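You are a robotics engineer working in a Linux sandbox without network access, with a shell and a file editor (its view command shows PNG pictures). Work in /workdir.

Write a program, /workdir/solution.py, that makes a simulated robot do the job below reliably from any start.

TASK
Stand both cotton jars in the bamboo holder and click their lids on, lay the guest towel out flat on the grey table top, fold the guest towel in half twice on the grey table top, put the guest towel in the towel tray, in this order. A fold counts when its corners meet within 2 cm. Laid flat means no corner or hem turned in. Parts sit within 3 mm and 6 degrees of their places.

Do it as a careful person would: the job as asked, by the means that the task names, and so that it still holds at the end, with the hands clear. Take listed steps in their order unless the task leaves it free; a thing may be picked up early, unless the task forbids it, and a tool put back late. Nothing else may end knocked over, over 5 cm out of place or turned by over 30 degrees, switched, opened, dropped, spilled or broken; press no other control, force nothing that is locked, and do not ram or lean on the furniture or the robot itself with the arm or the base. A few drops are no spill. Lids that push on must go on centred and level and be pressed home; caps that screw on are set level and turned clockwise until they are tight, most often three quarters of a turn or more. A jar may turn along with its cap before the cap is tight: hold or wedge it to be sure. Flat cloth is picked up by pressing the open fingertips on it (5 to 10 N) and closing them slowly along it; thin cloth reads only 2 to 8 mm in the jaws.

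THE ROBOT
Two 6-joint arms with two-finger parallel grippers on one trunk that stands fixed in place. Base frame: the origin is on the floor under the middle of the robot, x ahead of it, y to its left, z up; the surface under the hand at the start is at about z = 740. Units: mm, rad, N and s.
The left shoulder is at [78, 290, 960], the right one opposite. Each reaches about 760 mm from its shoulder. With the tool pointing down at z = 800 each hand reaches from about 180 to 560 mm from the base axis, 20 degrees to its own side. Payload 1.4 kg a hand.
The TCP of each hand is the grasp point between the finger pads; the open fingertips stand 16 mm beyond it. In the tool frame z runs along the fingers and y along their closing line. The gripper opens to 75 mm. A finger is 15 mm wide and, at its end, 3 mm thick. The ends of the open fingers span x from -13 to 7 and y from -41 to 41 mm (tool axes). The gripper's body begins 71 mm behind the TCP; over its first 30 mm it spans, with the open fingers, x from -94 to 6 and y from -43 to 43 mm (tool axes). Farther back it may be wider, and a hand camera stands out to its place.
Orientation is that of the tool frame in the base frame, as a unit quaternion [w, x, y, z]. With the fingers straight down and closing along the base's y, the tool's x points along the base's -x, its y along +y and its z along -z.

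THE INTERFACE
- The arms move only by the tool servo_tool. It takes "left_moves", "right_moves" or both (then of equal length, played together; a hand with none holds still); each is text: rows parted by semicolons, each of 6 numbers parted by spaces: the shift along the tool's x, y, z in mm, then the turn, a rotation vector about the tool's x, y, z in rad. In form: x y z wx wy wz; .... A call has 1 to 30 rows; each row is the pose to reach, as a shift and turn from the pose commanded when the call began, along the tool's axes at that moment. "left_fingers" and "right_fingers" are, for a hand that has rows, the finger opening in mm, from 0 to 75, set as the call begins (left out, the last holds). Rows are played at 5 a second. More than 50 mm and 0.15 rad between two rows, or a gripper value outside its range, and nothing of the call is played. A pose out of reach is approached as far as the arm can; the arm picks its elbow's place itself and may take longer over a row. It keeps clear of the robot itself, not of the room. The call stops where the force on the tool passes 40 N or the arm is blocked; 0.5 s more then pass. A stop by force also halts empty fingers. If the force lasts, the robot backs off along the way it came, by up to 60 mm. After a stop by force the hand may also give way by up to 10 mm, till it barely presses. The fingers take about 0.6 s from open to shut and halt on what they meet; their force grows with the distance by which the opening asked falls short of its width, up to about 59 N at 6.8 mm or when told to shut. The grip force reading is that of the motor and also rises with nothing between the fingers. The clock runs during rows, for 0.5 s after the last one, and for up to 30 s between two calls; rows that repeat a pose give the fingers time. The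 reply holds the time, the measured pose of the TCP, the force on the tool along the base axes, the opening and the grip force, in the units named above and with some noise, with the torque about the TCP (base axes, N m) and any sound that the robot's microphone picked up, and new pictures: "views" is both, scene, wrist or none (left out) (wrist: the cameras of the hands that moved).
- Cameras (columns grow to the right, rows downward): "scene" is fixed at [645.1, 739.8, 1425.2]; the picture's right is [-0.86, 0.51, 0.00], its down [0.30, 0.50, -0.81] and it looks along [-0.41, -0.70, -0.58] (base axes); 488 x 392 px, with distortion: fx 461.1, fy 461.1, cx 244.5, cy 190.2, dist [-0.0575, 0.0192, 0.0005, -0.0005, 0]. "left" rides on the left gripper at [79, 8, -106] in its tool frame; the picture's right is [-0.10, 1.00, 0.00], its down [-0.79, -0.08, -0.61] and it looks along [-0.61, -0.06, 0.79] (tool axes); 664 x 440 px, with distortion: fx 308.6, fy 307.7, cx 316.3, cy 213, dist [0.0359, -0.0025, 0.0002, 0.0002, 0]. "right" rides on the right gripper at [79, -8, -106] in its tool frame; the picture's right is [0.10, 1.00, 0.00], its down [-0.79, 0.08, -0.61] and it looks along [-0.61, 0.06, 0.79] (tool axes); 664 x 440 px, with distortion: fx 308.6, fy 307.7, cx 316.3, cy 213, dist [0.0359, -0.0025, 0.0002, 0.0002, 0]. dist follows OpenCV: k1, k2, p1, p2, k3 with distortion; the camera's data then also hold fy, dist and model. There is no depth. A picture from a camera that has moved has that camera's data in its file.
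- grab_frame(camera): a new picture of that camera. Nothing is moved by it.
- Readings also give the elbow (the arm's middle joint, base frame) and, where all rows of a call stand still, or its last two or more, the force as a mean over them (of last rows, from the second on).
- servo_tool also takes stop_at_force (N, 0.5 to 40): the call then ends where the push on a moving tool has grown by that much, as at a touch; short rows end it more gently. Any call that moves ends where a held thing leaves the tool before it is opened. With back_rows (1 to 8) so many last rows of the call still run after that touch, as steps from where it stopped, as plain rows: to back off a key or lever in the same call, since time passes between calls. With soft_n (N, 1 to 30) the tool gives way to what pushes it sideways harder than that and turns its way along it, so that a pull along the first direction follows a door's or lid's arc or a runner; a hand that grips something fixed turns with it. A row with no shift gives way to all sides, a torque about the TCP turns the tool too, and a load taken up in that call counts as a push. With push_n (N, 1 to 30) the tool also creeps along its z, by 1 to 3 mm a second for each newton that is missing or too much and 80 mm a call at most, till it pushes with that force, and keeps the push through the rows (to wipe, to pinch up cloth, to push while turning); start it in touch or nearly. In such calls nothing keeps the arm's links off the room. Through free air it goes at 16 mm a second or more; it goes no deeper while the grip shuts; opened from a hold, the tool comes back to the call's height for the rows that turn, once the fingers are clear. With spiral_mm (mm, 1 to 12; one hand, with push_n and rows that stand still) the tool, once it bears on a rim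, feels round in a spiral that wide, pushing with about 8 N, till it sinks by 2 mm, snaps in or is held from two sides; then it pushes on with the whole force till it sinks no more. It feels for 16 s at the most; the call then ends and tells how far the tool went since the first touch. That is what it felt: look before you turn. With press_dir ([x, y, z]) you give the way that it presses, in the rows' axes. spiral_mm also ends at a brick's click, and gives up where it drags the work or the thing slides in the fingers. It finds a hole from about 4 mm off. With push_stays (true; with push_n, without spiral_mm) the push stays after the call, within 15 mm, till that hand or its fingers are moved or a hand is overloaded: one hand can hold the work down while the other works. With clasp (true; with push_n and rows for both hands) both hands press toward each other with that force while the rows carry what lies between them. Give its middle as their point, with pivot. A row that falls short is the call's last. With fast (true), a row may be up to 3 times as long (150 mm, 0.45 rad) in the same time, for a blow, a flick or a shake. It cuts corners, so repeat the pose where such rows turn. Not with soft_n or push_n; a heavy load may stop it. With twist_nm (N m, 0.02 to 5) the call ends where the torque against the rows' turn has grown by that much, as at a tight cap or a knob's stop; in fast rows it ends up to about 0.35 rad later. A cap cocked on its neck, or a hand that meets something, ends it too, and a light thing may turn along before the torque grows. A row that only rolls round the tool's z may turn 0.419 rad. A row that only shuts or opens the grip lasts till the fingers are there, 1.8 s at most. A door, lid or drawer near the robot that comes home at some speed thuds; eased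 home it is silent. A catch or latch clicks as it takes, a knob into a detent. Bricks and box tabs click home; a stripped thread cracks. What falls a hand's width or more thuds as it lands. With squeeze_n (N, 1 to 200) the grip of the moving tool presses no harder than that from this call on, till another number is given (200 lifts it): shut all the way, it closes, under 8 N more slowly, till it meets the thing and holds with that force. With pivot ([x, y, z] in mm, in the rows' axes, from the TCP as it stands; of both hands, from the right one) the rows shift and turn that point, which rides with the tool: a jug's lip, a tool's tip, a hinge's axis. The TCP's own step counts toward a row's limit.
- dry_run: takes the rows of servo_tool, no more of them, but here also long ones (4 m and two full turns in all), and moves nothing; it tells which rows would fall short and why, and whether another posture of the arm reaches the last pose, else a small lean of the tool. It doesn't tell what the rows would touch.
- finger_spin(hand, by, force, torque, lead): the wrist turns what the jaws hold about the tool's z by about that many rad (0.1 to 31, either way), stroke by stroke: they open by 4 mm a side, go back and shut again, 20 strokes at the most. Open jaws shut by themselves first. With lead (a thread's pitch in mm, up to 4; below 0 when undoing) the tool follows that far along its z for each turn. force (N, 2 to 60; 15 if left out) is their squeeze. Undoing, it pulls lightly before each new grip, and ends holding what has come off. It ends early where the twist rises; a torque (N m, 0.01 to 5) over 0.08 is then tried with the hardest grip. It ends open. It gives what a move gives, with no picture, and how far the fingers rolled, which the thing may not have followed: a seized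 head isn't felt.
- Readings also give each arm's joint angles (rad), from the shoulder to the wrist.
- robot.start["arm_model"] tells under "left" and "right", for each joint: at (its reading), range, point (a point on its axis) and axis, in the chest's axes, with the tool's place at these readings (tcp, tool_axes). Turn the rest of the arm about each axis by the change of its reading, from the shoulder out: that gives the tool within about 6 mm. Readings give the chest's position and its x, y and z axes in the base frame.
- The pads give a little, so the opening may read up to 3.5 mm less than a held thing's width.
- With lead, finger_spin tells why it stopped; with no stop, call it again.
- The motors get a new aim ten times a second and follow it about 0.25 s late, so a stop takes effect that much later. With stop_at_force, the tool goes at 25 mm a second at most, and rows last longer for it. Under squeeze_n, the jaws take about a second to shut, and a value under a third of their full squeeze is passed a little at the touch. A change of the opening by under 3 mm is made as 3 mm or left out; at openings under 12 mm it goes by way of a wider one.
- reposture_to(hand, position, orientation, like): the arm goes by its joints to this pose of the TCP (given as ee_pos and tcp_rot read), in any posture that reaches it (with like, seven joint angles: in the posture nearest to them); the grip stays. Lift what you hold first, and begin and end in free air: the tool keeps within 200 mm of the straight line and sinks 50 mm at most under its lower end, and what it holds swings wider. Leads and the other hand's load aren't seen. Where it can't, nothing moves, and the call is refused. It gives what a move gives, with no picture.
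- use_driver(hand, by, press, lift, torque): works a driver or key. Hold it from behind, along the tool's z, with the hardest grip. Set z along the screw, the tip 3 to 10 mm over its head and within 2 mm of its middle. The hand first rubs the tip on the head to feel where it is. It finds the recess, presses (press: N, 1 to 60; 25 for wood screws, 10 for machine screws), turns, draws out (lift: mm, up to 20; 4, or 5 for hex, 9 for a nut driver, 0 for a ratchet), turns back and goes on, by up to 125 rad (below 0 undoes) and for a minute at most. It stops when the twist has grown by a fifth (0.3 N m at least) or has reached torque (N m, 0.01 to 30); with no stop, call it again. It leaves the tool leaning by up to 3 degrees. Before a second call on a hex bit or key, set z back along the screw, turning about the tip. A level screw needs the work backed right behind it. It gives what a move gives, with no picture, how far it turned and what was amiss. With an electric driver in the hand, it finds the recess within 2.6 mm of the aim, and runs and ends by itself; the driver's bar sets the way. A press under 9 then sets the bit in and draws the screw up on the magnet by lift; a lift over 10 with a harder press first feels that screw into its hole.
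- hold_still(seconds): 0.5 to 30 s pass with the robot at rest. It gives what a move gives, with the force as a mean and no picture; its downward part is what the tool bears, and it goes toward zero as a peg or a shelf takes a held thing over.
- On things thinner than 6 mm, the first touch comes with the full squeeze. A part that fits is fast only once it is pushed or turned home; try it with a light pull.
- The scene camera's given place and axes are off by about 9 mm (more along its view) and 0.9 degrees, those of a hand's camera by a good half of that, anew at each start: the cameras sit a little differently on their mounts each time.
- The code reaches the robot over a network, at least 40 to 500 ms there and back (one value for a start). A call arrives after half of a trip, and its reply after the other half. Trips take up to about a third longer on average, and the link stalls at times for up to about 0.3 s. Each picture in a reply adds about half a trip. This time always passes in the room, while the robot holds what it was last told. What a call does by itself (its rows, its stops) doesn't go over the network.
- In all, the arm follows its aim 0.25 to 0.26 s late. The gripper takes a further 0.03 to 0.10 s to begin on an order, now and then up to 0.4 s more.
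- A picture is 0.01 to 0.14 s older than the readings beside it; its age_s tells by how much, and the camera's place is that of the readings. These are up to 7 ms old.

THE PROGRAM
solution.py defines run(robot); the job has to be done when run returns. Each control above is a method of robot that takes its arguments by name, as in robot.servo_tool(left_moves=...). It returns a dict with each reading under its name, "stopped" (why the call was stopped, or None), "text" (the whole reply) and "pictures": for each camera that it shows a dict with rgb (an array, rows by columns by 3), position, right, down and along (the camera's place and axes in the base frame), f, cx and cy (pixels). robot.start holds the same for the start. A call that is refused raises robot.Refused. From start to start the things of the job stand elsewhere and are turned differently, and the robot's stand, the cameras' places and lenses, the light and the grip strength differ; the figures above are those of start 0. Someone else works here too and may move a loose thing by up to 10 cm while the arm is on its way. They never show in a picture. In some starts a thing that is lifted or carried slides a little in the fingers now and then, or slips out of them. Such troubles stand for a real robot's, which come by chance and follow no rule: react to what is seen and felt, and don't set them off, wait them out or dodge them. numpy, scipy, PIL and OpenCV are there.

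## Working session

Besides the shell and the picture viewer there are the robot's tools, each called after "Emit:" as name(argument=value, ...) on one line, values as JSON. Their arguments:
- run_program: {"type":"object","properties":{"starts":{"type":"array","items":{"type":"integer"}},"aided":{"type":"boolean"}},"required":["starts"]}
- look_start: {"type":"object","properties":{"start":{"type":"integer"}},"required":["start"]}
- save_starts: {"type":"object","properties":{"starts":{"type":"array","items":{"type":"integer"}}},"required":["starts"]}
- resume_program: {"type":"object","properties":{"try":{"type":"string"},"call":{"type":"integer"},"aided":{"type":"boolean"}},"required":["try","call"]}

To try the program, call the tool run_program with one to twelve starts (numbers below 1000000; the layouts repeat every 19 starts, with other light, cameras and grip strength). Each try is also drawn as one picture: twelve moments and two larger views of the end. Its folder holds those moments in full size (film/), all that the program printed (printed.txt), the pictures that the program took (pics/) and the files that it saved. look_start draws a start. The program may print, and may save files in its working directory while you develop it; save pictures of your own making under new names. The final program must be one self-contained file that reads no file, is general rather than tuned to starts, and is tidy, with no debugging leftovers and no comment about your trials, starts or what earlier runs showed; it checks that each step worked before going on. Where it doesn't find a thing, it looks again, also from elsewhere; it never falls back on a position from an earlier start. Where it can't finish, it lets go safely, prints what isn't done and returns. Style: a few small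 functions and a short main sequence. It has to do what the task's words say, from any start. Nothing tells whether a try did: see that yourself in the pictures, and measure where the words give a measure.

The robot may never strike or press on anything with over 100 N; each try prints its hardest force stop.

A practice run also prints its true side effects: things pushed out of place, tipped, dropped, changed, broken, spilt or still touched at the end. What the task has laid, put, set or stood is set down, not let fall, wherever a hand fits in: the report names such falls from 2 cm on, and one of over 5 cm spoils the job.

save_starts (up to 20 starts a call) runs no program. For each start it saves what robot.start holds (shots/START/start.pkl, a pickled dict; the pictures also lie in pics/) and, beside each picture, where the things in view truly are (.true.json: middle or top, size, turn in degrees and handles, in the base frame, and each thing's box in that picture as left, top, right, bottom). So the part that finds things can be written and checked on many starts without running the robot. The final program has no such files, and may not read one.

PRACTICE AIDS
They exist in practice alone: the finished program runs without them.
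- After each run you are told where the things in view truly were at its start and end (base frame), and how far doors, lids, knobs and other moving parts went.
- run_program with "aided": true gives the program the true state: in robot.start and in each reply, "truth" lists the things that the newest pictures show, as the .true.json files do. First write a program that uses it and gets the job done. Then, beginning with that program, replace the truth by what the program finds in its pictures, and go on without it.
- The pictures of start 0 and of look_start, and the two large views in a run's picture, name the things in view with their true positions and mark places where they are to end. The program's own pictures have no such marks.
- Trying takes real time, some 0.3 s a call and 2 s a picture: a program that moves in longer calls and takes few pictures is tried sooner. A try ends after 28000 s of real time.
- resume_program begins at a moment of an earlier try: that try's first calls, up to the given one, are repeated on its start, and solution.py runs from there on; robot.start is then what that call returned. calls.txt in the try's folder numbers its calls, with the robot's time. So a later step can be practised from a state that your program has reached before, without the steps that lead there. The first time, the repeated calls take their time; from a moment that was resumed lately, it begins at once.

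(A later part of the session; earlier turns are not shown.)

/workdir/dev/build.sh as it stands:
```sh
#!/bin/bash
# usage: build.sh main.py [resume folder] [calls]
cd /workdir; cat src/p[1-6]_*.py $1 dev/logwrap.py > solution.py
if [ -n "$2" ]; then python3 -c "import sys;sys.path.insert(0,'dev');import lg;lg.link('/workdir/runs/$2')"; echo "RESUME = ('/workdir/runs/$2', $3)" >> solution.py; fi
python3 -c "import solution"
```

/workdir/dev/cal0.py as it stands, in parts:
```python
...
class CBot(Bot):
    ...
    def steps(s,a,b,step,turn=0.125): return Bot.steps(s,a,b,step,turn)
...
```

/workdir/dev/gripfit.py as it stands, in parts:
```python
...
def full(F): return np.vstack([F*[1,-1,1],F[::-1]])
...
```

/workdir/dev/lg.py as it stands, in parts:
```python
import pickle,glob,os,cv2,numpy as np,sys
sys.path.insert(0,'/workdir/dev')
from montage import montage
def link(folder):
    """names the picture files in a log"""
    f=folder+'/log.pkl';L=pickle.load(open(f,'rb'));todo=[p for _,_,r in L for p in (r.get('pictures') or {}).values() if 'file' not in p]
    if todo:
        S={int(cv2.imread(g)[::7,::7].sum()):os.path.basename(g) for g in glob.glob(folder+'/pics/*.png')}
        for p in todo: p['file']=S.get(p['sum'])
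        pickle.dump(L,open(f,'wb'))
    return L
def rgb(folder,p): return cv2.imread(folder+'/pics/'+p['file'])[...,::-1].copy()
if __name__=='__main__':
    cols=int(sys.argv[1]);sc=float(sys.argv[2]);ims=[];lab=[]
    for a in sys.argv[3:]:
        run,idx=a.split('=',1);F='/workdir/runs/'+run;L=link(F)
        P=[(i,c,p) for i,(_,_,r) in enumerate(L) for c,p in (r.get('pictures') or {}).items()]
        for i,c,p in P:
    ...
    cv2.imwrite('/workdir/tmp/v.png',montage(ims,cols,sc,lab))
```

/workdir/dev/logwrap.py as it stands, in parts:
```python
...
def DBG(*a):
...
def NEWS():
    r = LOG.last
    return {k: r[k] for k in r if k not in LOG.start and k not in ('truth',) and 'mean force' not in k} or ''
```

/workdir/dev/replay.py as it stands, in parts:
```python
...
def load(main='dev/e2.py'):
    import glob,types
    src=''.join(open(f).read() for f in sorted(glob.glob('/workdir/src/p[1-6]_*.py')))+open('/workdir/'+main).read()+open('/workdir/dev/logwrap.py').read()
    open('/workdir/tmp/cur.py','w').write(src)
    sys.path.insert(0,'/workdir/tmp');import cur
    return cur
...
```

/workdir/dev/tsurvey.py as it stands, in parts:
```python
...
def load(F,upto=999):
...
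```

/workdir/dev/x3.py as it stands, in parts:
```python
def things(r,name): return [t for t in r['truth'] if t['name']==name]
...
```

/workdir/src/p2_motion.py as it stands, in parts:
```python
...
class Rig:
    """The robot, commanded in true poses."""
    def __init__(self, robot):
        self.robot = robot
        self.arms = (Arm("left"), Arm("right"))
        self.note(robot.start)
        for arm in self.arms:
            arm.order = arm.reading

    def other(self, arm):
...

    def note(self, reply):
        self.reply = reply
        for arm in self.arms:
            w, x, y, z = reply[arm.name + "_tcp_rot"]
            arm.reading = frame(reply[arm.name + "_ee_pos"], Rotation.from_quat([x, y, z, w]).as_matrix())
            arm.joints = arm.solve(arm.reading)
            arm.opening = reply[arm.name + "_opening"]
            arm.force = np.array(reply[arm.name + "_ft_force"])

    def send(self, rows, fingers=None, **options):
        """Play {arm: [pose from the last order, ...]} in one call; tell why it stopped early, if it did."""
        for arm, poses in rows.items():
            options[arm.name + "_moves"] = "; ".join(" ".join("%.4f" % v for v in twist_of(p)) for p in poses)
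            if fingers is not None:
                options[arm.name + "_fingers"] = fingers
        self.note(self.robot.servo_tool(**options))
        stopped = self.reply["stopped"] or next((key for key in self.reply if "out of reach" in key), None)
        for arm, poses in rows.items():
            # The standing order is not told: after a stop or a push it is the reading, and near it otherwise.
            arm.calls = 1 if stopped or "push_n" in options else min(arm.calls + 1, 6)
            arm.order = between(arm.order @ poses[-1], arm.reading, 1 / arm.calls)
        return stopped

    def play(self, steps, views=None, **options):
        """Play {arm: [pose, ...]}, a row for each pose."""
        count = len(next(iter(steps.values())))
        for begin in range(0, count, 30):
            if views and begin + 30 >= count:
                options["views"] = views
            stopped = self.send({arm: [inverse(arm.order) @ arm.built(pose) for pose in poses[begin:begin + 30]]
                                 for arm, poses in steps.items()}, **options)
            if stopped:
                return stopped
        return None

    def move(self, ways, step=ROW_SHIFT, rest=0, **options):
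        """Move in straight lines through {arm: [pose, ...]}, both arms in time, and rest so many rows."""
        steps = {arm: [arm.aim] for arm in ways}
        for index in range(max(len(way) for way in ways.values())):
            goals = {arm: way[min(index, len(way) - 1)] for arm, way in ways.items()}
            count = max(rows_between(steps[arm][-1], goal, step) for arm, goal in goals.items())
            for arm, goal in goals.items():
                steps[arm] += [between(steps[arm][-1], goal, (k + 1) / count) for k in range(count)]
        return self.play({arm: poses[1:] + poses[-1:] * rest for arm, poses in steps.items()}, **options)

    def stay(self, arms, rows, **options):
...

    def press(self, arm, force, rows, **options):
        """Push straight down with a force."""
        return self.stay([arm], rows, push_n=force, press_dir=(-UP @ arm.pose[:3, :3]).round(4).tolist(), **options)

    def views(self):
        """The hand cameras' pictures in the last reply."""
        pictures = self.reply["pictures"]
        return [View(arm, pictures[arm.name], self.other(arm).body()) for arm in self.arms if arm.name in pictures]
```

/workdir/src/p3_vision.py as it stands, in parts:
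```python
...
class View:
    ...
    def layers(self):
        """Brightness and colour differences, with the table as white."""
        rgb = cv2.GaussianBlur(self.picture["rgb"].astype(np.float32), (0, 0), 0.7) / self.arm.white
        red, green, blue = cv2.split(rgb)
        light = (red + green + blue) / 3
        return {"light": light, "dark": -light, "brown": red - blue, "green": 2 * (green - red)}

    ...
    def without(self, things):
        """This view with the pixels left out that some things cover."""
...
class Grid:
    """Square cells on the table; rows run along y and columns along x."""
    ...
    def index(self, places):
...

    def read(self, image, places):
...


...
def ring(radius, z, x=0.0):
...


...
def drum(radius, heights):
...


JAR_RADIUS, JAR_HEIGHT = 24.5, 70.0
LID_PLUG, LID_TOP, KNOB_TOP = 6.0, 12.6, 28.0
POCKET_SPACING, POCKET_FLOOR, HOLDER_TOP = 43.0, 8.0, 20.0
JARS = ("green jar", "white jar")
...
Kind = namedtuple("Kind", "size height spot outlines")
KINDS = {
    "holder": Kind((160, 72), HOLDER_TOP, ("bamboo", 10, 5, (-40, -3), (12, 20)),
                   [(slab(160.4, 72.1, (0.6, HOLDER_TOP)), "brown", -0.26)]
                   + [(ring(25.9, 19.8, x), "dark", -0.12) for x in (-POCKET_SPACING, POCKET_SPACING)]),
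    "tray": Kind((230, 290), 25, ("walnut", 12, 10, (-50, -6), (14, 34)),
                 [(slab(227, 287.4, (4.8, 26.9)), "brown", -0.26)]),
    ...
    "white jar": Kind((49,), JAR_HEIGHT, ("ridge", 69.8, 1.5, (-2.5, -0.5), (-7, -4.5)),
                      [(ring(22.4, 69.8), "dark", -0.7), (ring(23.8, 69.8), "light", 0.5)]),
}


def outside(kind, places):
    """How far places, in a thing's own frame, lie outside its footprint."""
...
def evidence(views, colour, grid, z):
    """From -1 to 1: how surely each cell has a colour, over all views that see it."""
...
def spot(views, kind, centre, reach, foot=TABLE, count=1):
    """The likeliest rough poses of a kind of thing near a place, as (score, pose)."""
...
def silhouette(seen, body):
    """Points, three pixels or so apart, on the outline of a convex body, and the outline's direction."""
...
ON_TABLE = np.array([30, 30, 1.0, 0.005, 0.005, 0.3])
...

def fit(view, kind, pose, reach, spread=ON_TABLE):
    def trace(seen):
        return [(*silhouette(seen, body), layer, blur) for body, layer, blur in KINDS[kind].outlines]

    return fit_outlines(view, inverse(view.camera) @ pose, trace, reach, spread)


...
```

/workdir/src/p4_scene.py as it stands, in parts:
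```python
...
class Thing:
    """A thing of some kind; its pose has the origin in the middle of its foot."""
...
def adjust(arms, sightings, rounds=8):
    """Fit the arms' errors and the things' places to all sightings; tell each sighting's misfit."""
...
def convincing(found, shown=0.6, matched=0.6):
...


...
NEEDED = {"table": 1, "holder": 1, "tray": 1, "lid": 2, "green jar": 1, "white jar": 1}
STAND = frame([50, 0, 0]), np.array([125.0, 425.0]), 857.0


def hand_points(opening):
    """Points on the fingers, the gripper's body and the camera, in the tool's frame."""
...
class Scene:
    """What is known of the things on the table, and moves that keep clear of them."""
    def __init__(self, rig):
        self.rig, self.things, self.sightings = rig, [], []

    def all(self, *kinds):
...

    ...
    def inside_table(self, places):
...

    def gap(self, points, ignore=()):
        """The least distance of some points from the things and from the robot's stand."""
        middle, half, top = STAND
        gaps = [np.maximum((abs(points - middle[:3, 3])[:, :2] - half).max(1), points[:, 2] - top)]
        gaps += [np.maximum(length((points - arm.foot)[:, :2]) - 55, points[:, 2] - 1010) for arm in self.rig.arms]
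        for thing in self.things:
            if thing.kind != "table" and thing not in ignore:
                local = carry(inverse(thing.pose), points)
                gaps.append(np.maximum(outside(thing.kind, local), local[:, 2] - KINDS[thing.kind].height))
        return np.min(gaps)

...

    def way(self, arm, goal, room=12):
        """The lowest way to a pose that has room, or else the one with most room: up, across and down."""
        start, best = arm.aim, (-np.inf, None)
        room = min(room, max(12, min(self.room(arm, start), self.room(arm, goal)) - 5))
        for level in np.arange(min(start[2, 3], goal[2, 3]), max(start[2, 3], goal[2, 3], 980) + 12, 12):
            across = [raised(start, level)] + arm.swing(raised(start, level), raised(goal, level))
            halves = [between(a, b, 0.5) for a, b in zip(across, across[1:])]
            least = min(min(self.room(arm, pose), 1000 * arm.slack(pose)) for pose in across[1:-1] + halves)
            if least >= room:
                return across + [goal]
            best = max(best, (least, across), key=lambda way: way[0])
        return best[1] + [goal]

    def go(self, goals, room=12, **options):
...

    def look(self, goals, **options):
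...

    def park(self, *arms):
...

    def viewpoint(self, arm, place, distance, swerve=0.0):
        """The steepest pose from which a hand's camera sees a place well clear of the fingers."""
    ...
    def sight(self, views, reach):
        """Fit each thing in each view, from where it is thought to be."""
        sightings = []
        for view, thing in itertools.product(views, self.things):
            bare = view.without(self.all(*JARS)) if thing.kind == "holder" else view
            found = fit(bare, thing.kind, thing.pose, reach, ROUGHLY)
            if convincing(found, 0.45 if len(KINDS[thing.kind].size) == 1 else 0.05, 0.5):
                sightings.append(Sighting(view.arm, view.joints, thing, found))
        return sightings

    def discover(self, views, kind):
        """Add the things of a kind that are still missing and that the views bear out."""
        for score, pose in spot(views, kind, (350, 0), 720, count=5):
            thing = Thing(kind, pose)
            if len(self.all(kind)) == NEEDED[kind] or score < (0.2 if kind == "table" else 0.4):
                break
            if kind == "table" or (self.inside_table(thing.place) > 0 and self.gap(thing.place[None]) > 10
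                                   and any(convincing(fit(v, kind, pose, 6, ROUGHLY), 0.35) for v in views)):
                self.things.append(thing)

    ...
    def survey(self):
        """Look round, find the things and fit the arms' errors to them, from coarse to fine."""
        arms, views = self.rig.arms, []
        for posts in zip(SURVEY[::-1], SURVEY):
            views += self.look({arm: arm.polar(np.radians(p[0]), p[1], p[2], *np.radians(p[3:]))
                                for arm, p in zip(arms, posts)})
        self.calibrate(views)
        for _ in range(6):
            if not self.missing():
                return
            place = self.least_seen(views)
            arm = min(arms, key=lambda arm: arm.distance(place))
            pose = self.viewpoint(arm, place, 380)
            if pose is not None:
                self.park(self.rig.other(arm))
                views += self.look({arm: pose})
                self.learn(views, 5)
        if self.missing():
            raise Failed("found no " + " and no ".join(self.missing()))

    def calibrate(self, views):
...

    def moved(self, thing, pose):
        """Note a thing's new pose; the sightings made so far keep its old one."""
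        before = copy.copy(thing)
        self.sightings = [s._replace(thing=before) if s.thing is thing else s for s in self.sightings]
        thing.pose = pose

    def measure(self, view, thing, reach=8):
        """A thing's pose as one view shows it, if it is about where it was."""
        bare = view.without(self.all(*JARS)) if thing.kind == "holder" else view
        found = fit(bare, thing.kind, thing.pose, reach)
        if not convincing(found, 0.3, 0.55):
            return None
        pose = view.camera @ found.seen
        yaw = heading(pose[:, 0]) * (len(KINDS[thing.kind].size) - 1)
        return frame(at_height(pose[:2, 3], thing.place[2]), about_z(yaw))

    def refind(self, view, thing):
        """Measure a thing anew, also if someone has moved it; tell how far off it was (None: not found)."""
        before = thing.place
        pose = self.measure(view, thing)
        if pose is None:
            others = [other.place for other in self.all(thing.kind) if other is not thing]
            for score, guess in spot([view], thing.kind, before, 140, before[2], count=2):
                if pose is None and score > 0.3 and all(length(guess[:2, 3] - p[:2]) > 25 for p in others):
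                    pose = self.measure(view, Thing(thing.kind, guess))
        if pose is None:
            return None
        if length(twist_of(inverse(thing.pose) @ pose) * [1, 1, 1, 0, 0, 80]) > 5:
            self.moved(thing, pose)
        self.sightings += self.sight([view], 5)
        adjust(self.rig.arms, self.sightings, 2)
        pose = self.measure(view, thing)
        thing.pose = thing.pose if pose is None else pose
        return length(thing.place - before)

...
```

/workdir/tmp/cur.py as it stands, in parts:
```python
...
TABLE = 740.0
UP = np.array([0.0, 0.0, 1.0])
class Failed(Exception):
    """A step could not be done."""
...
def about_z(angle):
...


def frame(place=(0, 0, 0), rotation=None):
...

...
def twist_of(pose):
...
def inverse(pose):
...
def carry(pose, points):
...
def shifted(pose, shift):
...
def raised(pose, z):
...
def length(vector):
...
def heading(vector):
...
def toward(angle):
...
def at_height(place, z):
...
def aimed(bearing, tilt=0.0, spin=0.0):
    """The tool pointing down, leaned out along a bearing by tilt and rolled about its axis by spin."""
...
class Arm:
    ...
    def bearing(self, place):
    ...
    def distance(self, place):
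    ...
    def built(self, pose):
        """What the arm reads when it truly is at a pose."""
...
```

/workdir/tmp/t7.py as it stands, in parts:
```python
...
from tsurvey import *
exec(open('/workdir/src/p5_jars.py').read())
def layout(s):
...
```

```bash
cd /workdir; python3 - <<'E'
p='/workdir/src/p3_vision.py';s=open(p).read()
s=s.replace('''        return {"light": light, "dark": -light, "brown": red - blue, "green": 2 * (green - red)}''',
'''        return {"light": light, "dark": -light, "brown": red - blue, "pale": blue - red, "green": 2 * (green - red)}''')
s=s.replace('''(ring(23.8, 69.8), "light", 0.5)]),
}''','''(ring(23.8, 69.8), "light", 0.5)]),
    "held jar": Kind((49,), JAR_HEIGHT, None, [(drum(24.4, (3.5, 70)), "pale", 0), (ring(22.4, 69.8), "dark", -0.7)]),
    "towel": Kind((240,), 60, None, []),
}''')
s=s.replace('''    def trace(seen):
        return [(*silhouette(seen, body), layer, blur) for body, layer, blur in KINDS[kind].outlines]
''','''    hidden = 11 if kind in JARS and pose[2, 3] > TABLE + 4 else -np.inf

    def trace(seen):
        return [(*silhouette(seen, np.maximum(body, [-np.inf, -np.inf, hidden])), layer, blur)
                for body, layer, blur in KINDS[kind].outlines]
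''')
s=s.replace('''def fit(view, kind, pose, reach, spread=ON_TABLE):
''','''def fit(view, kind, pose, reach, spread=ON_TABLE):
    """Fit a kind of thing to a view, from a rough pose; a jar in its pocket has its foot hidden."""
''')
open(p,'w').write(s)

p='/workdir/src/p4_scene.py';s=open(p).read()
old=s[s.index("    def gap(self"):s.index("    def way(self")]
new='''    def stand_gap(self, points):
        gaps = [np.maximum((abs(points[:, :2] - [50, 0]) - [125, 425]).max(1), points[:, 2] - 857)]
        gaps += [np.maximum(length((points - arm.foot)[:, :2]) - 55, points[:, 2] - 1010) for arm in self.rig.arms]
        return np.min(gaps)

    def gap(self, points, ignore=()):
        """The least distance of some points from the things and from the robot's stand."""
        gaps = [self.stand_gap(points)]
        for thing in self.things:
            if thing.kind != "table" and thing not in ignore:
                local = carry(inverse(thing.pose), points)
                gaps.append(np.maximum(outside(thing.kind, local), local[:, 2] - KINDS[thing.kind].height).min())
        return min(gaps)

    def room(self, arm, pose, opening=None, ignore=()):
        """The least distance of a hand, and of what it holds, from anything.

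        The robot keeps its own distance from its stand, and goes by its readings for that.
        """
        points = hand_points(arm.opening if opening is None else opening)
        as_read = self.stand_gap(carry(arm.built(pose), points)) - 11
        if arm.held:
            points = np.vstack([points, carry(arm.held.pose, drum(JAR_RADIUS, (0, 20))[::4])])
        points = carry(pose, points)
        return min(as_read, self.gap(points, ignore), points[:, 2].min() - TABLE)

'''
s=s.replace(old,new)
s=s.replace('''STAND = frame([50, 0, 0]), np.array([125.0, 425.0]), 857.0
''','')
s=s.replace('''        for view, thing in itertools.product(views, self.things):
''','''        for view, thing in itertools.product(views, self.all(*NEEDED)):
''')
old=s[s.index("    def moved(self"):s.index("    def measure(self")]
new='''    def moved(self, thing, pose):
        """Note a thing's new pose, with what stands on it; the sightings made so far keep the old ones."""
        change = pose @ inverse(thing.pose)
        riders = [other for other in self.things if other.place[2] > thing.place[2] + 1
                  and outside(thing.kind, carry(inverse(thing.pose), other.place)) < 0]
        for one in [thing] + riders:
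            before = copy.copy(one)
            self.sightings = [s._replace(thing=before) if s.thing is one else s for s in self.sightings]
            one.pose = change @ one.pose

'''
s=s.replace(old,new)
old=s[s.index("    def refind(self"):]
new='''    def refind(self, view, thing, near=None):
        """Measure a thing anew, also if someone has moved it; tell how far off it was (None: not found)."""
        before = thing.place
        pose = self.measure(view, thing)
        if pose is None:
            others = [other.place for other in self.all(thing.kind) if other is not thing]
            for score, guess in spot([view], thing.kind, before if near is None else near, 150, before[2], count=2):
                if pose is None and score > 0.3 and all(length(guess[:2, 3] - p[:2]) > 25 for p in others):
                    if guess[:3, 0] @ thing.pose[:3, 0] < 0:
                        guess = guess @ frame(rotation=about_z(np.pi))
                    pose = self.measure(view, Thing(thing.kind, guess))
        if pose is None:
            return None
        if length(twist_of(inverse(thing.pose) @ pose) * [1, 1, 1, 0, 0, 80 * (thing.kind == "holder")]) > 4:
            self.moved(thing, pose)
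        self.sightings += self.sight([view], 5)
        adjust(self.rig.arms, self.sightings, 2)
        pose = self.measure(view, thing)
        thing.pose = thing.pose if pose is None else pose
        return length(thing.place - before)

    def search(self, thing, also=()):
        """Look for a thing from above, where it was and at other places, from one side after the other."""
        for swerve, place in itertools.product((0, 0.7, -0.7), [thing.place, *also]):
            place = at_height(place, thing.place[2] + KINDS[thing.kind].height / 2)
            for arm in sorted(self.rig.arms, key=lambda arm: (arm.held is not None, arm.distance(place))):
                pose = self.viewpoint(arm, place, 360, swerve)
                if pose is not None:
                    self.park(self.rig.other(arm))
                    if self.refind(self.look({arm: pose})[0], thing, place) is not None:
                        return
                    break
        raise Failed("the %s is not to be found" % thing.kind)
'''
s=s.replace(old,new)
open(p,'w').write(s)

p='/workdir/src/p2_motion.py';s=open(p).read()
old=s[s.index("    def press(self"):s.index("    def views(self")]
s=s.replace(old,'')
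s=s.replace('''        self.robot = robot
''','''        self.robot, self.heard = robot, ""
''')
s=s.replace('''        self.reply = reply
''','''        self.reply = reply
        self.heard += str(reply.get("heard", ""))
''')
open(p,'w').write(s)
E
cat > src/p5_jars.py <<'E'


# ---------------------------------------------------------------- jars and lids

SQUEEZE = 40
EASY_REACH = 665
# For picking up and for letting go: the jaws' opening; and the width that they then hold.
Jaws = namedtuple("Jaws", "taking leaving width")
JAWS = {"lid": Jaws(46, 34, 16), "green jar": Jaws(75, 66, 49), "white jar": Jaws(75, 66, 49)}
Plan = namedtuple("Plan", "cost thing arm tilt take_yaw put_yaw", defaults=[None] * 5)
IN_HAND = np.array([2.0, 2.0, 3.0, 0.015, 0.015, 0.3])


class Lost(Failed):
    """A thing is not where it was thought to be; the arguments are the thing and other places to try."""


def cost_of(plan):
    return plan.cost


def hand_on(kind, place, yaw, tilt):
    """The tool's pose when it holds a jar by its wall, or a lid by its knob, that stands at a place."""
    rotation = aimed(yaw, tilt)
    if kind == "lid":
        height, pad = LID_TOP + 1.5 + 7 * np.cos(tilt) + 6 * abs(np.sin(tilt)), [0, 0, 9]
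    else:
        height, pad = 48, [-3, 0, 3]
    return frame(place + UP * height - rotation @ pad, rotation)


def backed(pose, distance):
    return pose @ frame([0, 0, -distance])


def best_yaw(scene, arm, thing, place, tilt, opening):
    """The cost and heading of the best way to hold a thing at a place with some tilt."""
    best = (np.inf, 0.0)
    touching = [t for t in scene.things if t is thing or t.kind == "towel" or length(t.place[:2] - place[:2]) < 10]
    free = copy.copy(arm)
    free.held = None
    for swerve in sorted(np.radians(np.arange(-90, 91, 15)), key=abs):
        yaw = arm.bearing(place) + swerve
        pose = hand_on(thing.kind, place, yaw, tilt)
        slack = min(arm.slack(p) for p in (pose, backed(pose, 85), shifted(pose, 40 * UP)))
        if slack < 0.03 or abs(swerve) > best[0]:
            continue
        room = min(scene.room(free, backed(pose, back), opening, touching) for back in (0, 45, 95))
        if room > 3:
            best = min(best, (abs(swerve) + 0.15 * max(0, 14 - room) + 6 * max(0, 0.25 - slack), yaw))
    return best


def plan_carry(scene, thing, source, target):
    """The easiest way to carry a thing from one place to another in one grip; endless cost if none."""
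    jaws, best = JAWS[thing.kind], Plan(np.inf)
    for arm, tilt in itertools.product(scene.rig.arms, np.radians([0, 10, -10, 20, -20, 30, 38, 45, 50, 55, 60])):
        lean = 2 * abs(tilt) + 10 * max(0, tilt - 0.8) * (thing.kind == "lid")
        if lean < best.cost and max(arm.distance(source), arm.distance(target)) < 740:
            put_cost, put_yaw = best_yaw(scene, arm, thing, target, tilt, jaws.leaving)
            if put_cost < best.cost:
                take_cost, take_yaw = best_yaw(scene, arm, thing, source, tilt, jaws.taking)
                best = min(best, Plan(lean + take_cost + put_cost, thing, arm, tilt, take_yaw, put_yaw), key=cost_of)
    return best


def free_places(scene, near, count):
    """Places on the table, within easy reach and with room round them, the nearest first."""
    places = [at_height(p, TABLE) for p in Grid(near, 420, 60).places.reshape(-1, 2)]
    places = [p for p in places if 260 < min(arm.distance(p) for arm in scene.rig.arms) < 560
              and scene.inside_table(p) > 60 and scene.gap(p[None]) > 65]
    return sorted(places, key=lambda p: length(p[:2] - near[:2]))[:count]


def plan_relay(scene, thing, target):
    """A free place from which a thing is easily brought to its target: the cost in all, and the plan to get there."""
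    best = (np.inf, None, None)
    for place in free_places(scene, (thing.place + target) / 2, 20):
        onward = plan_carry(scene, thing, place, target).cost
        if onward < best[0]:
            plan = plan_carry(scene, thing, thing.place, place)
            best = min(best, (onward + plan.cost, place, plan), key=lambda option: option[0])
    return best


def holding(arm):
    return -5 < arm.opening - JAWS[arm.held.kind].width < 3


def take(scene, plan):
    """Close in on a thing, looking at it twice on the way, and grip it."""
    rig, arm, thing, jaws = scene.rig, plan.arm, plan.thing, JAWS[plan.thing.kind]
    scene.park(rig.other(arm))

    def grip(back):
        return backed(hand_on(thing.kind, thing.place, plan.take_yaw, plan.tilt), back)

    view = scene.look({arm: grip(95)}, fingers=75)[0]
    off = scene.refind(view, thing)
    DBG("take", thing.kind, off, thing.place)
    if off is None or off > 15:
        raise Lost(thing)
    rig.move({arm: [grip(50)]}, step=20, rest=2, fingers=max(60, jaws.taking), views="wrist")
    off = scene.refind(rig.views()[0], thing) if rig.views() else None
    DBG("take", thing.kind, off, thing.place)
    if off is None or off > 10 or rig.move({arm: [grip(b) for b in (30, 20, 12, 8, 4, 2, 0)]}, 10, fingers=jaws.taking):
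        rig.move({arm: [backed(arm.pose, 45)]})
        raise Lost(thing)
    DBG("at grip", twist_of(inverse(grip(0)) @ arm.pose)[:3])
    arm.held = Thing(thing.kind, inverse(arm.pose) @ thing.pose)
    arm.held.pose[1, 3] = 0
    rig.stay([arm], 6, fingers=0, squeeze_n=SQUEEZE)
    scene.moved(thing, thing.pose)
    scene.things.remove(thing)


def let_go(scene, arm, thing, place):
    """Open the fingers and draw back; the thing is thought to stand at a place then."""
    scene.rig.stay([arm], 4, fingers=JAWS[thing.kind].leaving)
    arm.held, thing.pose = None, frame(place)
    scene.things.append(thing)
    scene.rig.move({arm: [backed(arm.pose, 45), shifted(backed(arm.pose, 80), 10 * UP)]}, 20, rest=1, views="wrist")


def check_grip(scene, plan):
    """If the thing has left the fingers, it is somewhere on the way here."""
    if not holding(plan.arm):
        DBG("DROPPED", plan.arm.opening, NEWS())
        here, source = plan.arm.place, plan.thing.place
        let_go(scene, plan.arm, plan.thing, at_height(here, TABLE))
        raise Lost(plan.thing, source, (here + source) / 2)


def see_held(view):
    """Measure how the held thing sits in the fingers, where it may have slid."""
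    held, kind = view.arm.held, "lid" if view.arm.held.kind == "lid" else "held jar"
    fits = [fit(view, kind, view.arm.pose @ frame([0, 0, slid]) @ held.pose, 8, IN_HAND) for slid in (0, 6, 12)]
    fits = [found for found in fits if convincing(found, 0.25, 0.4)]
    if fits:
        pose = view.arm.mount @ max(fits, key=lambda found: found.matched).seen
        DBG("held", held.kind, (pose - held.pose)[:3, 3], 57 * twist_of(inverse(held.pose) @ pose)[3:], [round(float(f.matched), 2) for f in fits])
        if kind == "lid" or length(pose[:3, 3] - held.place) > 3.5:
            held.pose = pose


def upright_at(arm, place, yaw):
    """The tool's pose that stands what it holds upright at a place."""
    tool = inverse(arm.held.pose)
    return frame(place, about_z(yaw - heading(tool[:, 1]) + np.pi / 2)) @ tool


def foot(arm):
    return (arm.pose @ arm.held.pose)[:3, 3]


def hover(scene, plan, place):
    """Carry the held thing close to a place; give the view from there, with the thing left out of it."""
    arm = plan.arm
    goal = upright_at(arm, place, plan.put_yaw)
    poses = [shifted(backed(goal, back), up * UP) for back, up in ((65, 0), (50, 22), (30, 40), (0, 50))]
    check_grip(scene, plan)
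    for _ in range(2):
        stopped = scene.go({arm: next((p for p in poses if scene.room(arm, p) > 10), poses[-1])}, rest=2, views="wrist")
        check_grip(scene, plan)
        if not stopped:
            break
    if not scene.rig.views():
        scene.rig.stay([arm], 1, views="wrist")
    view = scene.rig.views()[0]
    see_held(view)
    return view.without([Thing(arm.held.kind, arm.pose @ arm.held.pose)])


def lower(scene, plan, place, depth):
    """Lower the held thing into a hole of some depth, feeling round if it meets the rim; tell whether it is in."""
    rig, arm = scene.rig, plan.arm
    over = upright_at(arm, place + (depth + 7) * UP, plan.put_yaw)
    rig.move({arm: [raised(over, (arm.place[2] + over[2, 3]) / 2), over]}, step=12)
    for force in (14, 22):
        check_grip(scene, plan)
        stopped = rig.move({arm: [upright_at(arm, place - 2 * UP, plan.put_yaw)]}, step=3, stop_at_force=force)
        DBG("down", stopped and stopped[:20], foot(arm) - place, arm.force, NEWS())
        if foot(arm)[2] - place[2] < 4:
            return True
        if depth:
            rig.stay([arm], 4, push_n=10, spiral_mm=5, press_dir=(-UP @ arm.pose[:3, :3]).round(4).tolist())
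            DBG("spiral", foot(arm) - place, arm.force, NEWS())
    return foot(arm)[2] - place[2] < 4


def click(scene, arm):
    """Press the held lid straight down, harder each time, till it is heard to snap home."""
    for force in (24, 30, 36):
        if "snap" not in scene.rig.heard:
            scene.rig.move({arm: [shifted(arm.pose, -force * UP)]}, step=2.5, stop_at_force=force)
            DBG("click", force, arm.place, arm.force, NEWS())
    return "snap" in scene.rig.heard


def pockets(scene):
    return carry(scene.one("holder").pose, [[x, 0, POCKET_FLOOR] for x in (-POCKET_SPACING, POCKET_SPACING)])


def reach_to(scene, place):
    return min(arm.distance(place) for arm in scene.rig.arms)


def standing_at(scene, kinds, place):
    return next((thing for thing in scene.all(*kinds) if length(thing.place - place) < 25
                 and abs(thing.place[2] - place[2]) < 2), None)


def seat(scene, kind, index):
    """What a jar or lid is to stand on at one of the pockets, where exactly, and how deep it sinks in."""
    pocket = pockets(scene)[index]
    if kind != "lid":
        return scene.one("holder"), pocket, HOLDER_TOP - POCKET_FLOOR
    jar = standing_at(scene, JARS, pocket)
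    return jar, jar.place + UP * (JAR_HEIGHT - LID_PLUG), LID_PLUG


def bring_home(scene, plan, index):
    """Bring the held thing into its seat, measuring that on the way. Give the plan as it then stands, or None."""
    arm, thing = plan.arm, plan.thing
    for _ in range(5):
        support, place, _ = seat(scene, thing.kind, index)
        cost, yaw = best_yaw(scene, arm, thing, place, plan.tilt, JAWS[thing.kind].leaving)
        if cost == np.inf:
            break
        plan = plan._replace(put_yaw=yaw)
        off = scene.refind(hover(scene, plan, place), support)
        DBG("support", support.kind, off, support.place)
        if off is None or (off > 10 and support.kind != "holder"):
            support.pose = frame(place - UP * (place[2] - support.place[2])) if support.kind in JARS else support.pose
            scene.search(scene.one("holder"))
        elif off <= 10:
            scene.rig.heard = ""
            done = lower(scene, plan, *seat(scene, thing.kind, index)[1:]) and (thing.kind != "lid" or click(scene, arm))
            scene.moved(scene.one("holder"), scene.one("holder").pose)
            if done:
                return plan
            scene.rig.move({arm: [shifted(arm.pose, 25 * UP)]}, step=10)
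    return None


def put_aside(scene, plan, places):
    """Set the held thing down on the table, at the first of some places that the hand gets to."""
    for place in places:
        cost, yaw = best_yaw(scene, plan.arm, plan.thing, place, plan.tilt, JAWS[plan.thing.kind].leaving)
        if cost < np.inf:
            plan = plan._replace(put_yaw=yaw)
            hover(scene, plan, place)
            lower(scene, plan, place, 0)
            return let_go(scene, plan.arm, plan.thing, place)
    raise Failed("there is no place to put the %s down" % plan.thing.kind)


def pull_needed(scene):
    """The shift, clear of other things, that brings the empty holder's far pocket within easy reach."""
    holder, far = scene.one("holder"), max(pockets(scene), key=lambda p: reach_to(scene, p))
    if reach_to(scene, far) <= EASY_REACH + 5 or any(standing_at(scene, JARS, p) for p in pockets(scene)):
        return np.zeros(3)
    outline = carry(holder.pose, np.vstack([ring(36, 0, x) for x in (-50, 0, 50)]))
    pulls = [at_height(-toward(arm.bearing(far) + aside) * (arm.distance(far) - EASY_REACH + 10) / np.cos(aside), 0)
             for arm in scene.rig.arms for aside in (0, 0.35, -0.35, 0.7, -0.7)]
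    return max(pulls, key=lambda pull: min(25, scene.gap(outline + pull, [holder])) - 0.1 * length(pull))


def draw_holder(scene, plan, index, pull):
    """Draw the holder nearer by the held jar, set in one of its pockets."""
    arm, holder = plan.arm, scene.one("holder")
    if bring_home(scene, plan, index):
        drawn = shifted(arm.pose, pull + 2 * UP)
        scene.rig.move({arm: [drawn, shifted(drawn, 30 * UP)]}, step=6)
        scene.moved(holder, shifted(holder.pose, pull))


def fill_pocket(scene, kinds, index):
    """Carry the handiest loose jar or lid to a pocket, or else to a place from which that is easier."""
    pull = pull_needed(scene)
    place = seat(scene, kinds[0], index)[1] + pull
    loose = [thing for thing in scene.all(*kinds) if thing.place[2] < TABLE + 1]
    plan = min((plan_carry(scene, thing, thing.place, place) for thing in loose), key=cost_of)
    if plan.cost > 3:
        cost, aside, relay = min((plan_relay(scene, thing, place) for thing in loose), key=lambda option: option[0])
        if cost < plan.cost + 1.5:
            DBG("RELAY", relay.thing.kind, relay.arm.name, np.degrees(relay[3:]), aside)
            take(scene, relay)
            return put_aside(scene, relay, [aside] + free_places(scene, aside, 20))
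    if plan.cost == np.inf:
        raise Failed("no hand can bring a %s to the holder" % loose[0].kind)
    DBG("PLAN", plan.thing.kind, plan.arm.name, np.degrees(plan[3:]), plan.cost, pull)
    take(scene, plan)
    if pull.any():
        draw_holder(scene, plan, 1 - index, pull)
    if not bring_home(scene, plan, index):
        return put_aside(scene, plan, free_places(scene, plan.thing.place, 40))
    let_go(scene, plan.arm, plan.thing, seat(scene, plan.thing.kind, index)[1])
    confirm(scene, plan.thing)


def confirm(scene, thing):
    """See that a jar or lid sits in its seat; if not, it counts as loose again."""
    place = thing.place
    for view in scene.rig.views():
        DBG("holder", scene.refind(view, scene.one("holder")))
        pose = scene.measure(view, thing)
        DBG("confirm", pose is not None and pose[:3, 3] - thing.place)
        if pose is not None and length(pose[:3, 3] - thing.place) < 5:
            return
    try:
        scene.search(scene.one("holder"))
        place = thing.place
        scene.search(thing)
    except Failed:
        place = np.full(3, np.inf)
    if length(thing.place - place) > 6:
        thing.pose = frame(at_height(thing.place, TABLE))
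        raise Lost(thing)


def fill_holder(scene, kinds):
    """Give each pocket its jar, or each jar its lid, the farther one first."""
    for _ in range(12):
        empty = [k for k in (0, 1) if not standing_at(scene, kinds, seat(scene, kinds[0], k)[1])]
        if not empty:
            return
        try:
            fill_pocket(scene, kinds, max(empty, key=lambda k: reach_to(scene, pockets(scene)[k])))
        except Lost as lost:
            DBG("lost")
            scene.search(lost.args[0], lost.args[1:])
    raise Failed("a %s would not go into its place" % kinds[0])
E
cat > dev/e2.py <<'E'

def run(robot):
    rig = Rig(robot)
    scene = Scene(rig)
    scene.survey()
    DBG([(t.kind, t.place[:2].round().tolist()) for t in scene.things])
    fill_holder(scene, JARS)
    fill_holder(scene, ("lid",))
    scene.park(*rig.arms)
E
python3 - <<'E'
p='/workdir/src/p4_scene.py';s=open(p).read()
s=s.replace('''        self.calibrate(views)
        for _ in range(6):
''','''        self.calibrate(views)
        grid = Grid((350, 0), 500, 10)
        heap = cv2.blur(evidence(views, "teal", grid, TABLE + 15), (17, 17)) - length(grid.places) / 2000
        self.things.append(Thing("towel", frame(at_height(grid.places.reshape(-1, 2)[heap.argmax()], TABLE))))
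        for _ in range(6):
''')
s=s.replace("self.gap(thing.place[None]) > 10","self.gap(thing.place[None], self.all(\"towel\")) > 10")
open(p,'w').write(s)
p='/workdir/dev/logwrap.py';s=open(p).read()
s=s.replace("and 'mean force' not in k}","and 'mean force' not in k and 'joints allow' not in k and 'so far' not in k}")
open(p,'w').write(s)
E
dev/build.sh dev/e2.py && cat > tmp/t7b.py <<'E'
import sys,json;sys.path.insert(0,'/workdir/tmp')
from t7 import *
for s in range(19):
    sc=layout(s);out=[];t0=time.time()
    for a in sc.rig.arms:a.opening=75
    pull=pull_needed(sc)
    if pull.any(): sc.one('holder').pose=shifted(sc.one('holder').pose,pull);out.append('pull %s'%pull.round())
    for kinds,dz in ((JARS,0),(('lid',),64)):
        loose=sc.all(*kinds)
        for p in sorted(pockets(sc),key=lambda p:-reach_to(sc,p)):
            plan=min((plan_carry(sc,j,j.place,p+dz*UP) for j in loose),key=cost_of);j=plan.thing
            o='%s%3.0f c%.1f'%(plan.arm.name[0],np.degrees(plan.tilt),plan.cost) if j else 'NONE'
            if plan.cost>3:
                c,a,r=min((plan_relay(sc,t,p+dz*UP) for t in loose),key=lambda o:o[0]);o+=' relay %.1f'%c
                j=j or r.thing
            out.append(o);loose.remove(j);j.pose=frame(p+dz*UP)
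    print(s,' | '.join(out),'%.1fs'%(time.time()-t0))
E
python3 tmp/t7b.py
```

```text
0 l 10 c0.3 | l  0 c2.0 | l 10 c0.6 | r 45 c2.1 3.0s
1 r 45 c1.6 | r 30 c1.0 | r 45 c1.6 | r 55 c4.6 relay 1.7 9.2s
2 l 10 c0.3 | l  0 c0.4 | l 20 c0.7 | l 10 c0.3 0.7s
3 r 45 c1.6 | r 55 c2.4 | r 20 c0.8 | r 10 c0.3 1.7s
4 l 10 c0.3 | l 10 c0.3 | l 20 c1.2 | l 10 c0.9 0.8sTraceback (most recent call last):
  File "/workdir/tmp/t7b.py", line 15, in <module>
    j=j or r.thing
           ^^^^^^^
AttributeError: 'NoneType' object has no attribute 'thing'
```

```bash
cd /workdir; sed -i 's/np.radians(\[0, 10, -10, 20, -20, 30, 38, 45, 50, 55, 60\])/TILTS/; s/^EASY_REACH = 665/EASY_REACH = 665\nTILTS = np.radians([0, 10, -10, 20, -20, 30, -30, 38, -40, 45, 50, 55, 60])/' src/p5_jars.py; sed -i 's/for s in range(19)/for s in range(5,19)/; s/j=j or r.thing/j=j or (r.thing if r else loose[0]);o+=" %s"%(r and np.degrees(r[3:]).round())/' tmp/t7b.py; python3 tmp/t7b.py
```

```text
5 l 20 c1.0 | l 20 c1.5 | l 30 c2.1 | NONE relay inf None 18.5s
6 l  0 c0.0 | l 10 c0.3 | l  0 c0.2 | l  0 c0.0 0.2s
7 l 30 c1.0 | l 20 c0.7 | l 30 c1.8 | l 20 c1.0 0.9s
8 r 20 c0.7 | r 45 c1.6 | l 45 c1.6 | l 45 c1.9 2.0s
9 l 10 c0.3 | l 30 c1.0 | l 10 c0.3 | l 10 c0.3 0.9s
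10 l  0 c0.1 | l  0 c1.6 | l 10 c0.3 | l 10 c1.7 2.4s
11 l 30 c1.0 | l 20 c1.5 | l 30 c1.6 | l 20 c1.5 1.5s
12 l  0 c0.0 | l 30 c1.0 | l 10 c0.3 | l 20 c0.7 1.0s
13 l 10 c0.3 | l 10 c0.3 | l 10 c0.9 | l 38 c3.2 relay 1.0 [-20. -41.  -2.] 20.1s
14 l  0 c0.0 | l 45 c1.6 | l  0 c0.8 | l  0 c0.4 1.7s
15 pull [-36. -17.   0.] | r 45 c1.6 | l 38 c1.3 | r 45 c2.1 | l 38 c2.2 2.9s
16 pull [-71.  60.   0.] | l 45 c1.8 | l 30 c1.0 | l 45 c2.0 | l 30 c2.1 1.8s
17 l 10 c0.3 | l 10 c0.3 | l 20 c0.7 | l 10 c0.9 0.8s
18 l 10 c0.3 | l 10 c1.1 | l 20 c0.7 | l-10 c3.9 relay 1.3 [-20.  36.  -0.] 12.6s
```

```bash
cd /workdir; cat > tmp/t7c.py <<'E'
import sys,json;sys.path.insert(0,'/workdir/tmp')
from t7 import *
sc=layout(5);print([(t.kind,t.place[:2]) for t in sc.things])
lid=min(sc.all('lid'),key=lambda t:t.place[0]);arm=sc.rig.arms[0]
for tilt in (-40,-30,-20,-10,0,10):
    o=[]
    for sw in range(-120,121,20):
        P=hand_on('lid',lid.place,arm.bearing(lid.place)+np.radians(sw),np.radians(tilt))
        o.append('%5.2f/%3.0f,%3.0f'%(min(arm.slack(p) for p in (P,backed(P,85))),min(sc.room(arm,backed(P,b),46,[lid]) for b in (0,45,95)),sc.room(arm,P,46,[lid])))
    print(tilt,*o)
E
python3 tmp/t7c.py; ls shots/5/pics; python3 -c "
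import cv2;a=cv2.imread('shots/5/pics/000_scene.png');cv2.imwrite('tmp/v.png',cv2.resize(a,None,fx=2,fy=2,interpolation=cv2.INTER_CUBIC))"
```

```text
[('holder', array([599., 333.])), ('white jar', array([275., 384.])), ('green jar', array([381., 274.])), ('lid', array([194., 399.])), ('lid', array([254., 213.])), ('table', array([488.,  50.])), ('tray', array([ 338., -325.]))]
-40  0.31/-35,-35  0.53/-20,-20  0.45/-17,-17  0.33/-11,-11  0.22/ -8, -6  0.16/-11,-11  0.14/-15,-15  0.16/-19,-19  0.23/-20,-20  0.33/-24,-24  0.45/-34,-34  0.53/-47,-47  0.31/-52,-52
-30  0.23/-35,-35  0.43/-23,-23  0.55/-17,-17  0.45/-11,-11  0.37/ -8, -8  0.32/ -8, -8  0.31/-15,-15  0.32/-19,-19  0.38/-21,-21  0.46/-26,-26  0.56/-35,-35  0.43/-42,-42  0.23/-54,-54
-20  0.19/-36,-36  0.35/-27,-27  0.50/-16,-16  0.57/-10,-10  0.51/ -2, -2  0.48/ -7, -7  0.46/-14,-14  0.48/-18,-18  0.51/-22,-22  0.57/-31,-31  0.50/-39,-39  0.35/-38,-38  0.19/-47,-47
-10  0.18/-36,-36  0.30/-31,-31  0.41/-20,-20  0.50/ -9, -9  0.57/ -1, -1  0.61/ -6, -6  0.61/-13,-13  0.61/-19,-19  0.57/-26,-26  0.50/-37,-37  0.41/-35,-35  0.30/-41,-41  0.19/-40,-38
0  0.22/-35,-35  0.28/-35,-35  0.34/-27,-27  0.39/-16,-16  0.43/ -2, -2  0.45/ -6, -6  0.46/-14,-14  0.45/-21,-21  0.43/-31,-31  0.39/-36,-36  0.34/-37,-37  0.28/-36,-36  0.22/-40,-40
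10 -0.05/-34,-34  0.29/-39,-39  0.29/-34,-34  0.29/-28,-28  0.29/-19,-19  0.29/-21,-19  0.29/-22,-19  0.29/-28,-28  0.29/-40,-40  0.29/-35,-35  0.29/-33,-33  0.29/-31,-31 -0.06/-36,-36
000_left.json
000_left.png
000_left.true.json
000_right.json
000_right.png
000_right.true.json
000_scene.json
000_scene.png
000_scene.true.json
```

View /workdir/tmp/v.png

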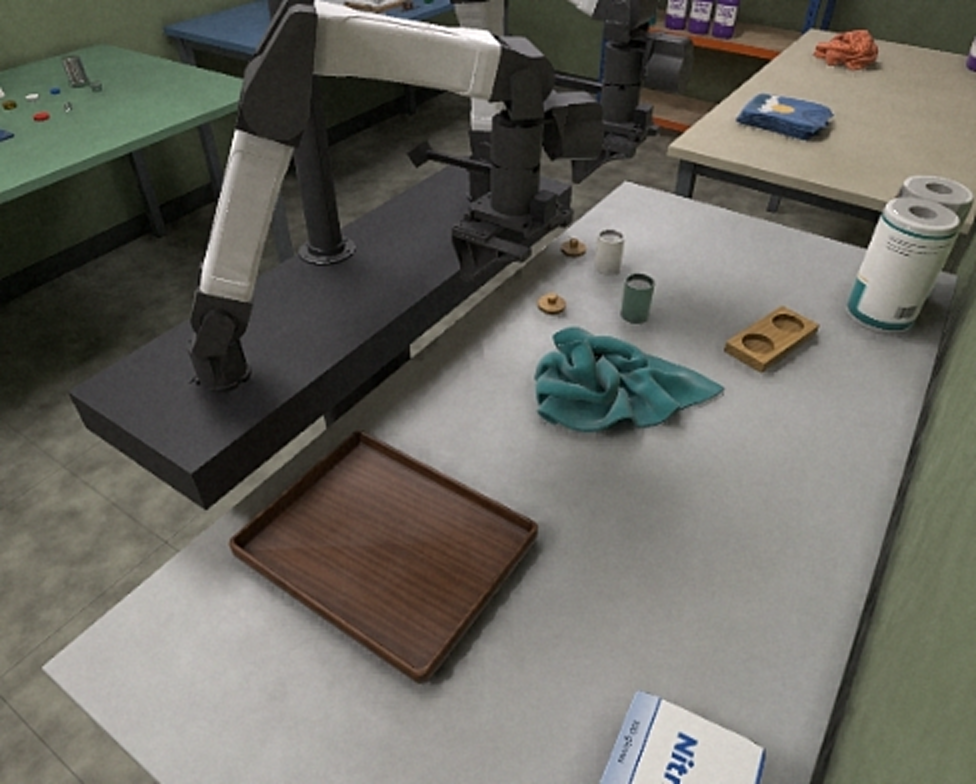

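```bash
cd /workdir; cat > tmp/t10.py <<'E'
import sys,re;sys.path.insert(0,'/workdir/dev')
from tsurvey import *
D=[d for d in pickle.load(open('runs/013_start0/dry.pkl','rb')) if 'other arm' not in d[2]]
bad=np.array(["robot's body" in d[2] for d in D]);H=hand_points(75)
P=np.array([carry(d[0],H) for d in D]);res=[]
for x in range(140,195,5):
  for y in range(400,460,10):
    for top in range(845,880,5):
      for bot in (700,770,780,790,800,810,820):
        g=np.maximum.reduce([P[...,0]-x,P[...,1]-y,P[...,2]-top,bot-P[...,2]]).min(1)
        res.append((((g<0)&~bad).sum()+2*((g>=0)&bad).sum(),((g<0)&~bad).sum(),((g>=0)&bad).sum(),x,y,top,bot))
print(*sorted(res)[:14],sep='\n')
for d,p,b in zip(D,P,bad):
    if b: print(d[0][:3,3].round(),np.maximum.reduce([p[...,0]-175,p[...,1]-425,p[...,2]-857,800-p[...,2]]).min().round(), (length(p[:,:2]-[60,300])-55)[p[:,2]<1010].min().round(),d[2][70:95])
E
python3 tmp/t10.py | sed 's/np.int64//g'
```

```text
((19), (5), (7), 160, 440, 860, 820)
((20), (6), (7), 160, 440, 860, 700)
((20), (6), (7), 160, 440, 860, 770)
((20), (6), (7), 160, 440, 860, 780)
((20), (6), (7), 160, 440, 860, 790)
((20), (6), (7), 160, 440, 860, 800)
((20), (6), (7), 160, 440, 860, 810)
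((21), (7), (7), 160, 450, 860, 820)
((21), (7), (7), 165, 440, 860, 820)
((22), (8), (7), 160, 450, 860, 700)
((22), (8), (7), 160, 450, 860, 770)
((22), (8), (7), 160, 450, 860, 780)
((22), (8), (7), 160, 450, 860, 790)
((22), (8), (7), 160, 450, 860, 800)
[199. 411. 866.] -5.0 67.0 's body; short by 10.0 mm
[223. 406. 820.] -4.0 88.0 's body; short by 6.0 mm 
[197. 422. 790.] 10.0 17.0 's body; short by 6.0 mm 
[203. 220. 798.] 2.0 22.0 's body; short by 8.0 mm 
[191. 212. 843.] 3.0 -0.0 's body; short by 15.0 mm
[223. 435. 806.] -1.0 59.0 's body; short by 10.0 mm
[212. 218. 836.] 18.0 11.0 's body; short by 11.0 mm
[207. 386. 824.] 0.0 -2.0 's body; short by 25.0 mm
[196. 191. 870.] -4.0 56.0 's body; short by 4.0 mm 
[175. 315. 900.] 26.0 -4.0 's body; short by 24.0 mm
[197. 267. 851.] 4.0 1.0 's body; short by 9.0 mm 
[192. 485. 763.] -2.0 109.0 's body; short by 6.0 mm 
[227. 222. 868.] 37.0 6.0 's body; short by 15.0 mm
[207. 424. 820.] 3.0 3.0 's body; short by 19.0 mm
[174. 429. 862.] 8.0 21.0 's body; short by 4.0 mm 
```

```bash
cd /workdir; python3 - <<'E'
p='/workdir/src/p4_scene.py';s=open(p).read()
old=s[s.index("    def stand_gap(self"):s.index("    def gap(self")]
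new='''    def stand_gap(self, points):
        """The least distance of some points from the robot's platform and from the feet of its arms."""
        gaps = [(abs(points - [50, 0, 828]) - [118, 437, 33]).max(1)]
        gaps += [np.maximum(length((points - arm.foot)[:, :2]) - 66, abs(points[:, 2] - 930) - 80) for arm in self.rig.arms]
        return np.min(gaps)

'''
s=s.replace(old,new)
s=s.replace("points)) - 11","points)) - 2")
s=s.replace("self.rig, self.things, self.sightings = rig, [], []","self.rig, self.things, self.sightings, self.barred = rig, [], [], []")
open(p,'w').write(s)
p='/workdir/src/p5_jars.py';s=open(p).read()
s=s.replace('''        if slack < 0.03 or abs(swerve) > best[0]:
''','''        barred = any(length(twist_of(inverse(pose) @ other) * np.repeat([1, 100], 3)) < 30 for other in scene.barred)
        if slack < 0.03 or abs(swerve) > best[0] or barred:
''')
old=s[s.index("    if off is None or off > 10 or rig.move"):s.index('    DBG("at grip"')]
new='''    if off is not None and off <= 10:
        rig.move({arm: [grip(back) for back in (30, 20, 12, 8, 4, 2, 0)]}, 10, fingers=jaws.taking)
    if length(arm.place - grip(0)[:3, 3]) > 8:
        scene.barred += [grip(0)] * rig.stopped
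        rig.move({arm: [backed(arm.pose, 45)]})
        raise Lost(thing)
'''
s=s.replace(old,new)
s=s.replace('''    if off is None or off > 15:
        raise Lost(thing)
''','''    if off is None or off > 15:
        raise Lost(thing)
''')
s=s.replace("and scene.gap(p[None]) > 65]","and min(scene.gap(p[None]), p[0] - 190) > 65]")
open(p,'w').write(s)
p='/workdir/src/p2_motion.py';s=open(p).read()
s=s.replace('''self.robot, self.heard = robot, ""''','''self.robot, self.heard, self.stopped = robot, "", False''')
s=s.replace('''tell why it stopped early, if it did."""''','''tell whether it stopped early."""''')
s=s.replace('''        stopped = self.reply["stopped"] or next((key for key in self.reply if "out of reach" in key), None)
''','''        self.stopped = bool(self.reply["stopped"]) or any("out of reach" in key for key in self.reply)
''')
s=s.replace("arm.calls = 1 if stopped or","arm.calls = 1 if self.stopped or")
s=s.replace('''1 / arm.calls)
        return stopped''','''1 / arm.calls)
        return self.stopped''')
old=s[s.index("            stopped = self.send("):s.index("    def move(self")]
new='''            if self.send({arm: [inverse(arm.order) @ arm.built(pose) for pose in poses[begin:begin + 30]]
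                          for arm, poses in steps.items()}, **options):
                break
        return self.stopped

'''
s=s.replace(old,new)
open(p,'w').write(s)
p='/workdir/src/p5_jars.py';s=open(p).read()
s=s.replace("stopped and stopped[:20]","stopped")
open(p,'w').write(s)
E
sed -i 's/for s in range(5,19)/for s in (0,5,10,13,18)/' tmp/t7b.py; python3 tmp/t7b.py; dev/build.sh dev/e2.py
```

```text
0 l 10 c0.3 | l  0 c1.8 | l 10 c0.6 | l 10 c1.7 2.9s
5 l 20 c1.0 | l 20 c1.5 | l 30 c2.1 | NONE relay 1.7 [-20.  21.  -3.] 14.7s
10 l  0 c0.1 | l  0 c1.7 | l 10 c0.3 | l 10 c1.6 2.7s
13 l 10 c0.3 | l 10 c0.3 | l 10 c0.6 | l 10 c1.1 1.8s
18 l 10 c0.3 | l 10 c0.9 | l 20 c0.7 | l 10 c1.6 2.1s
```

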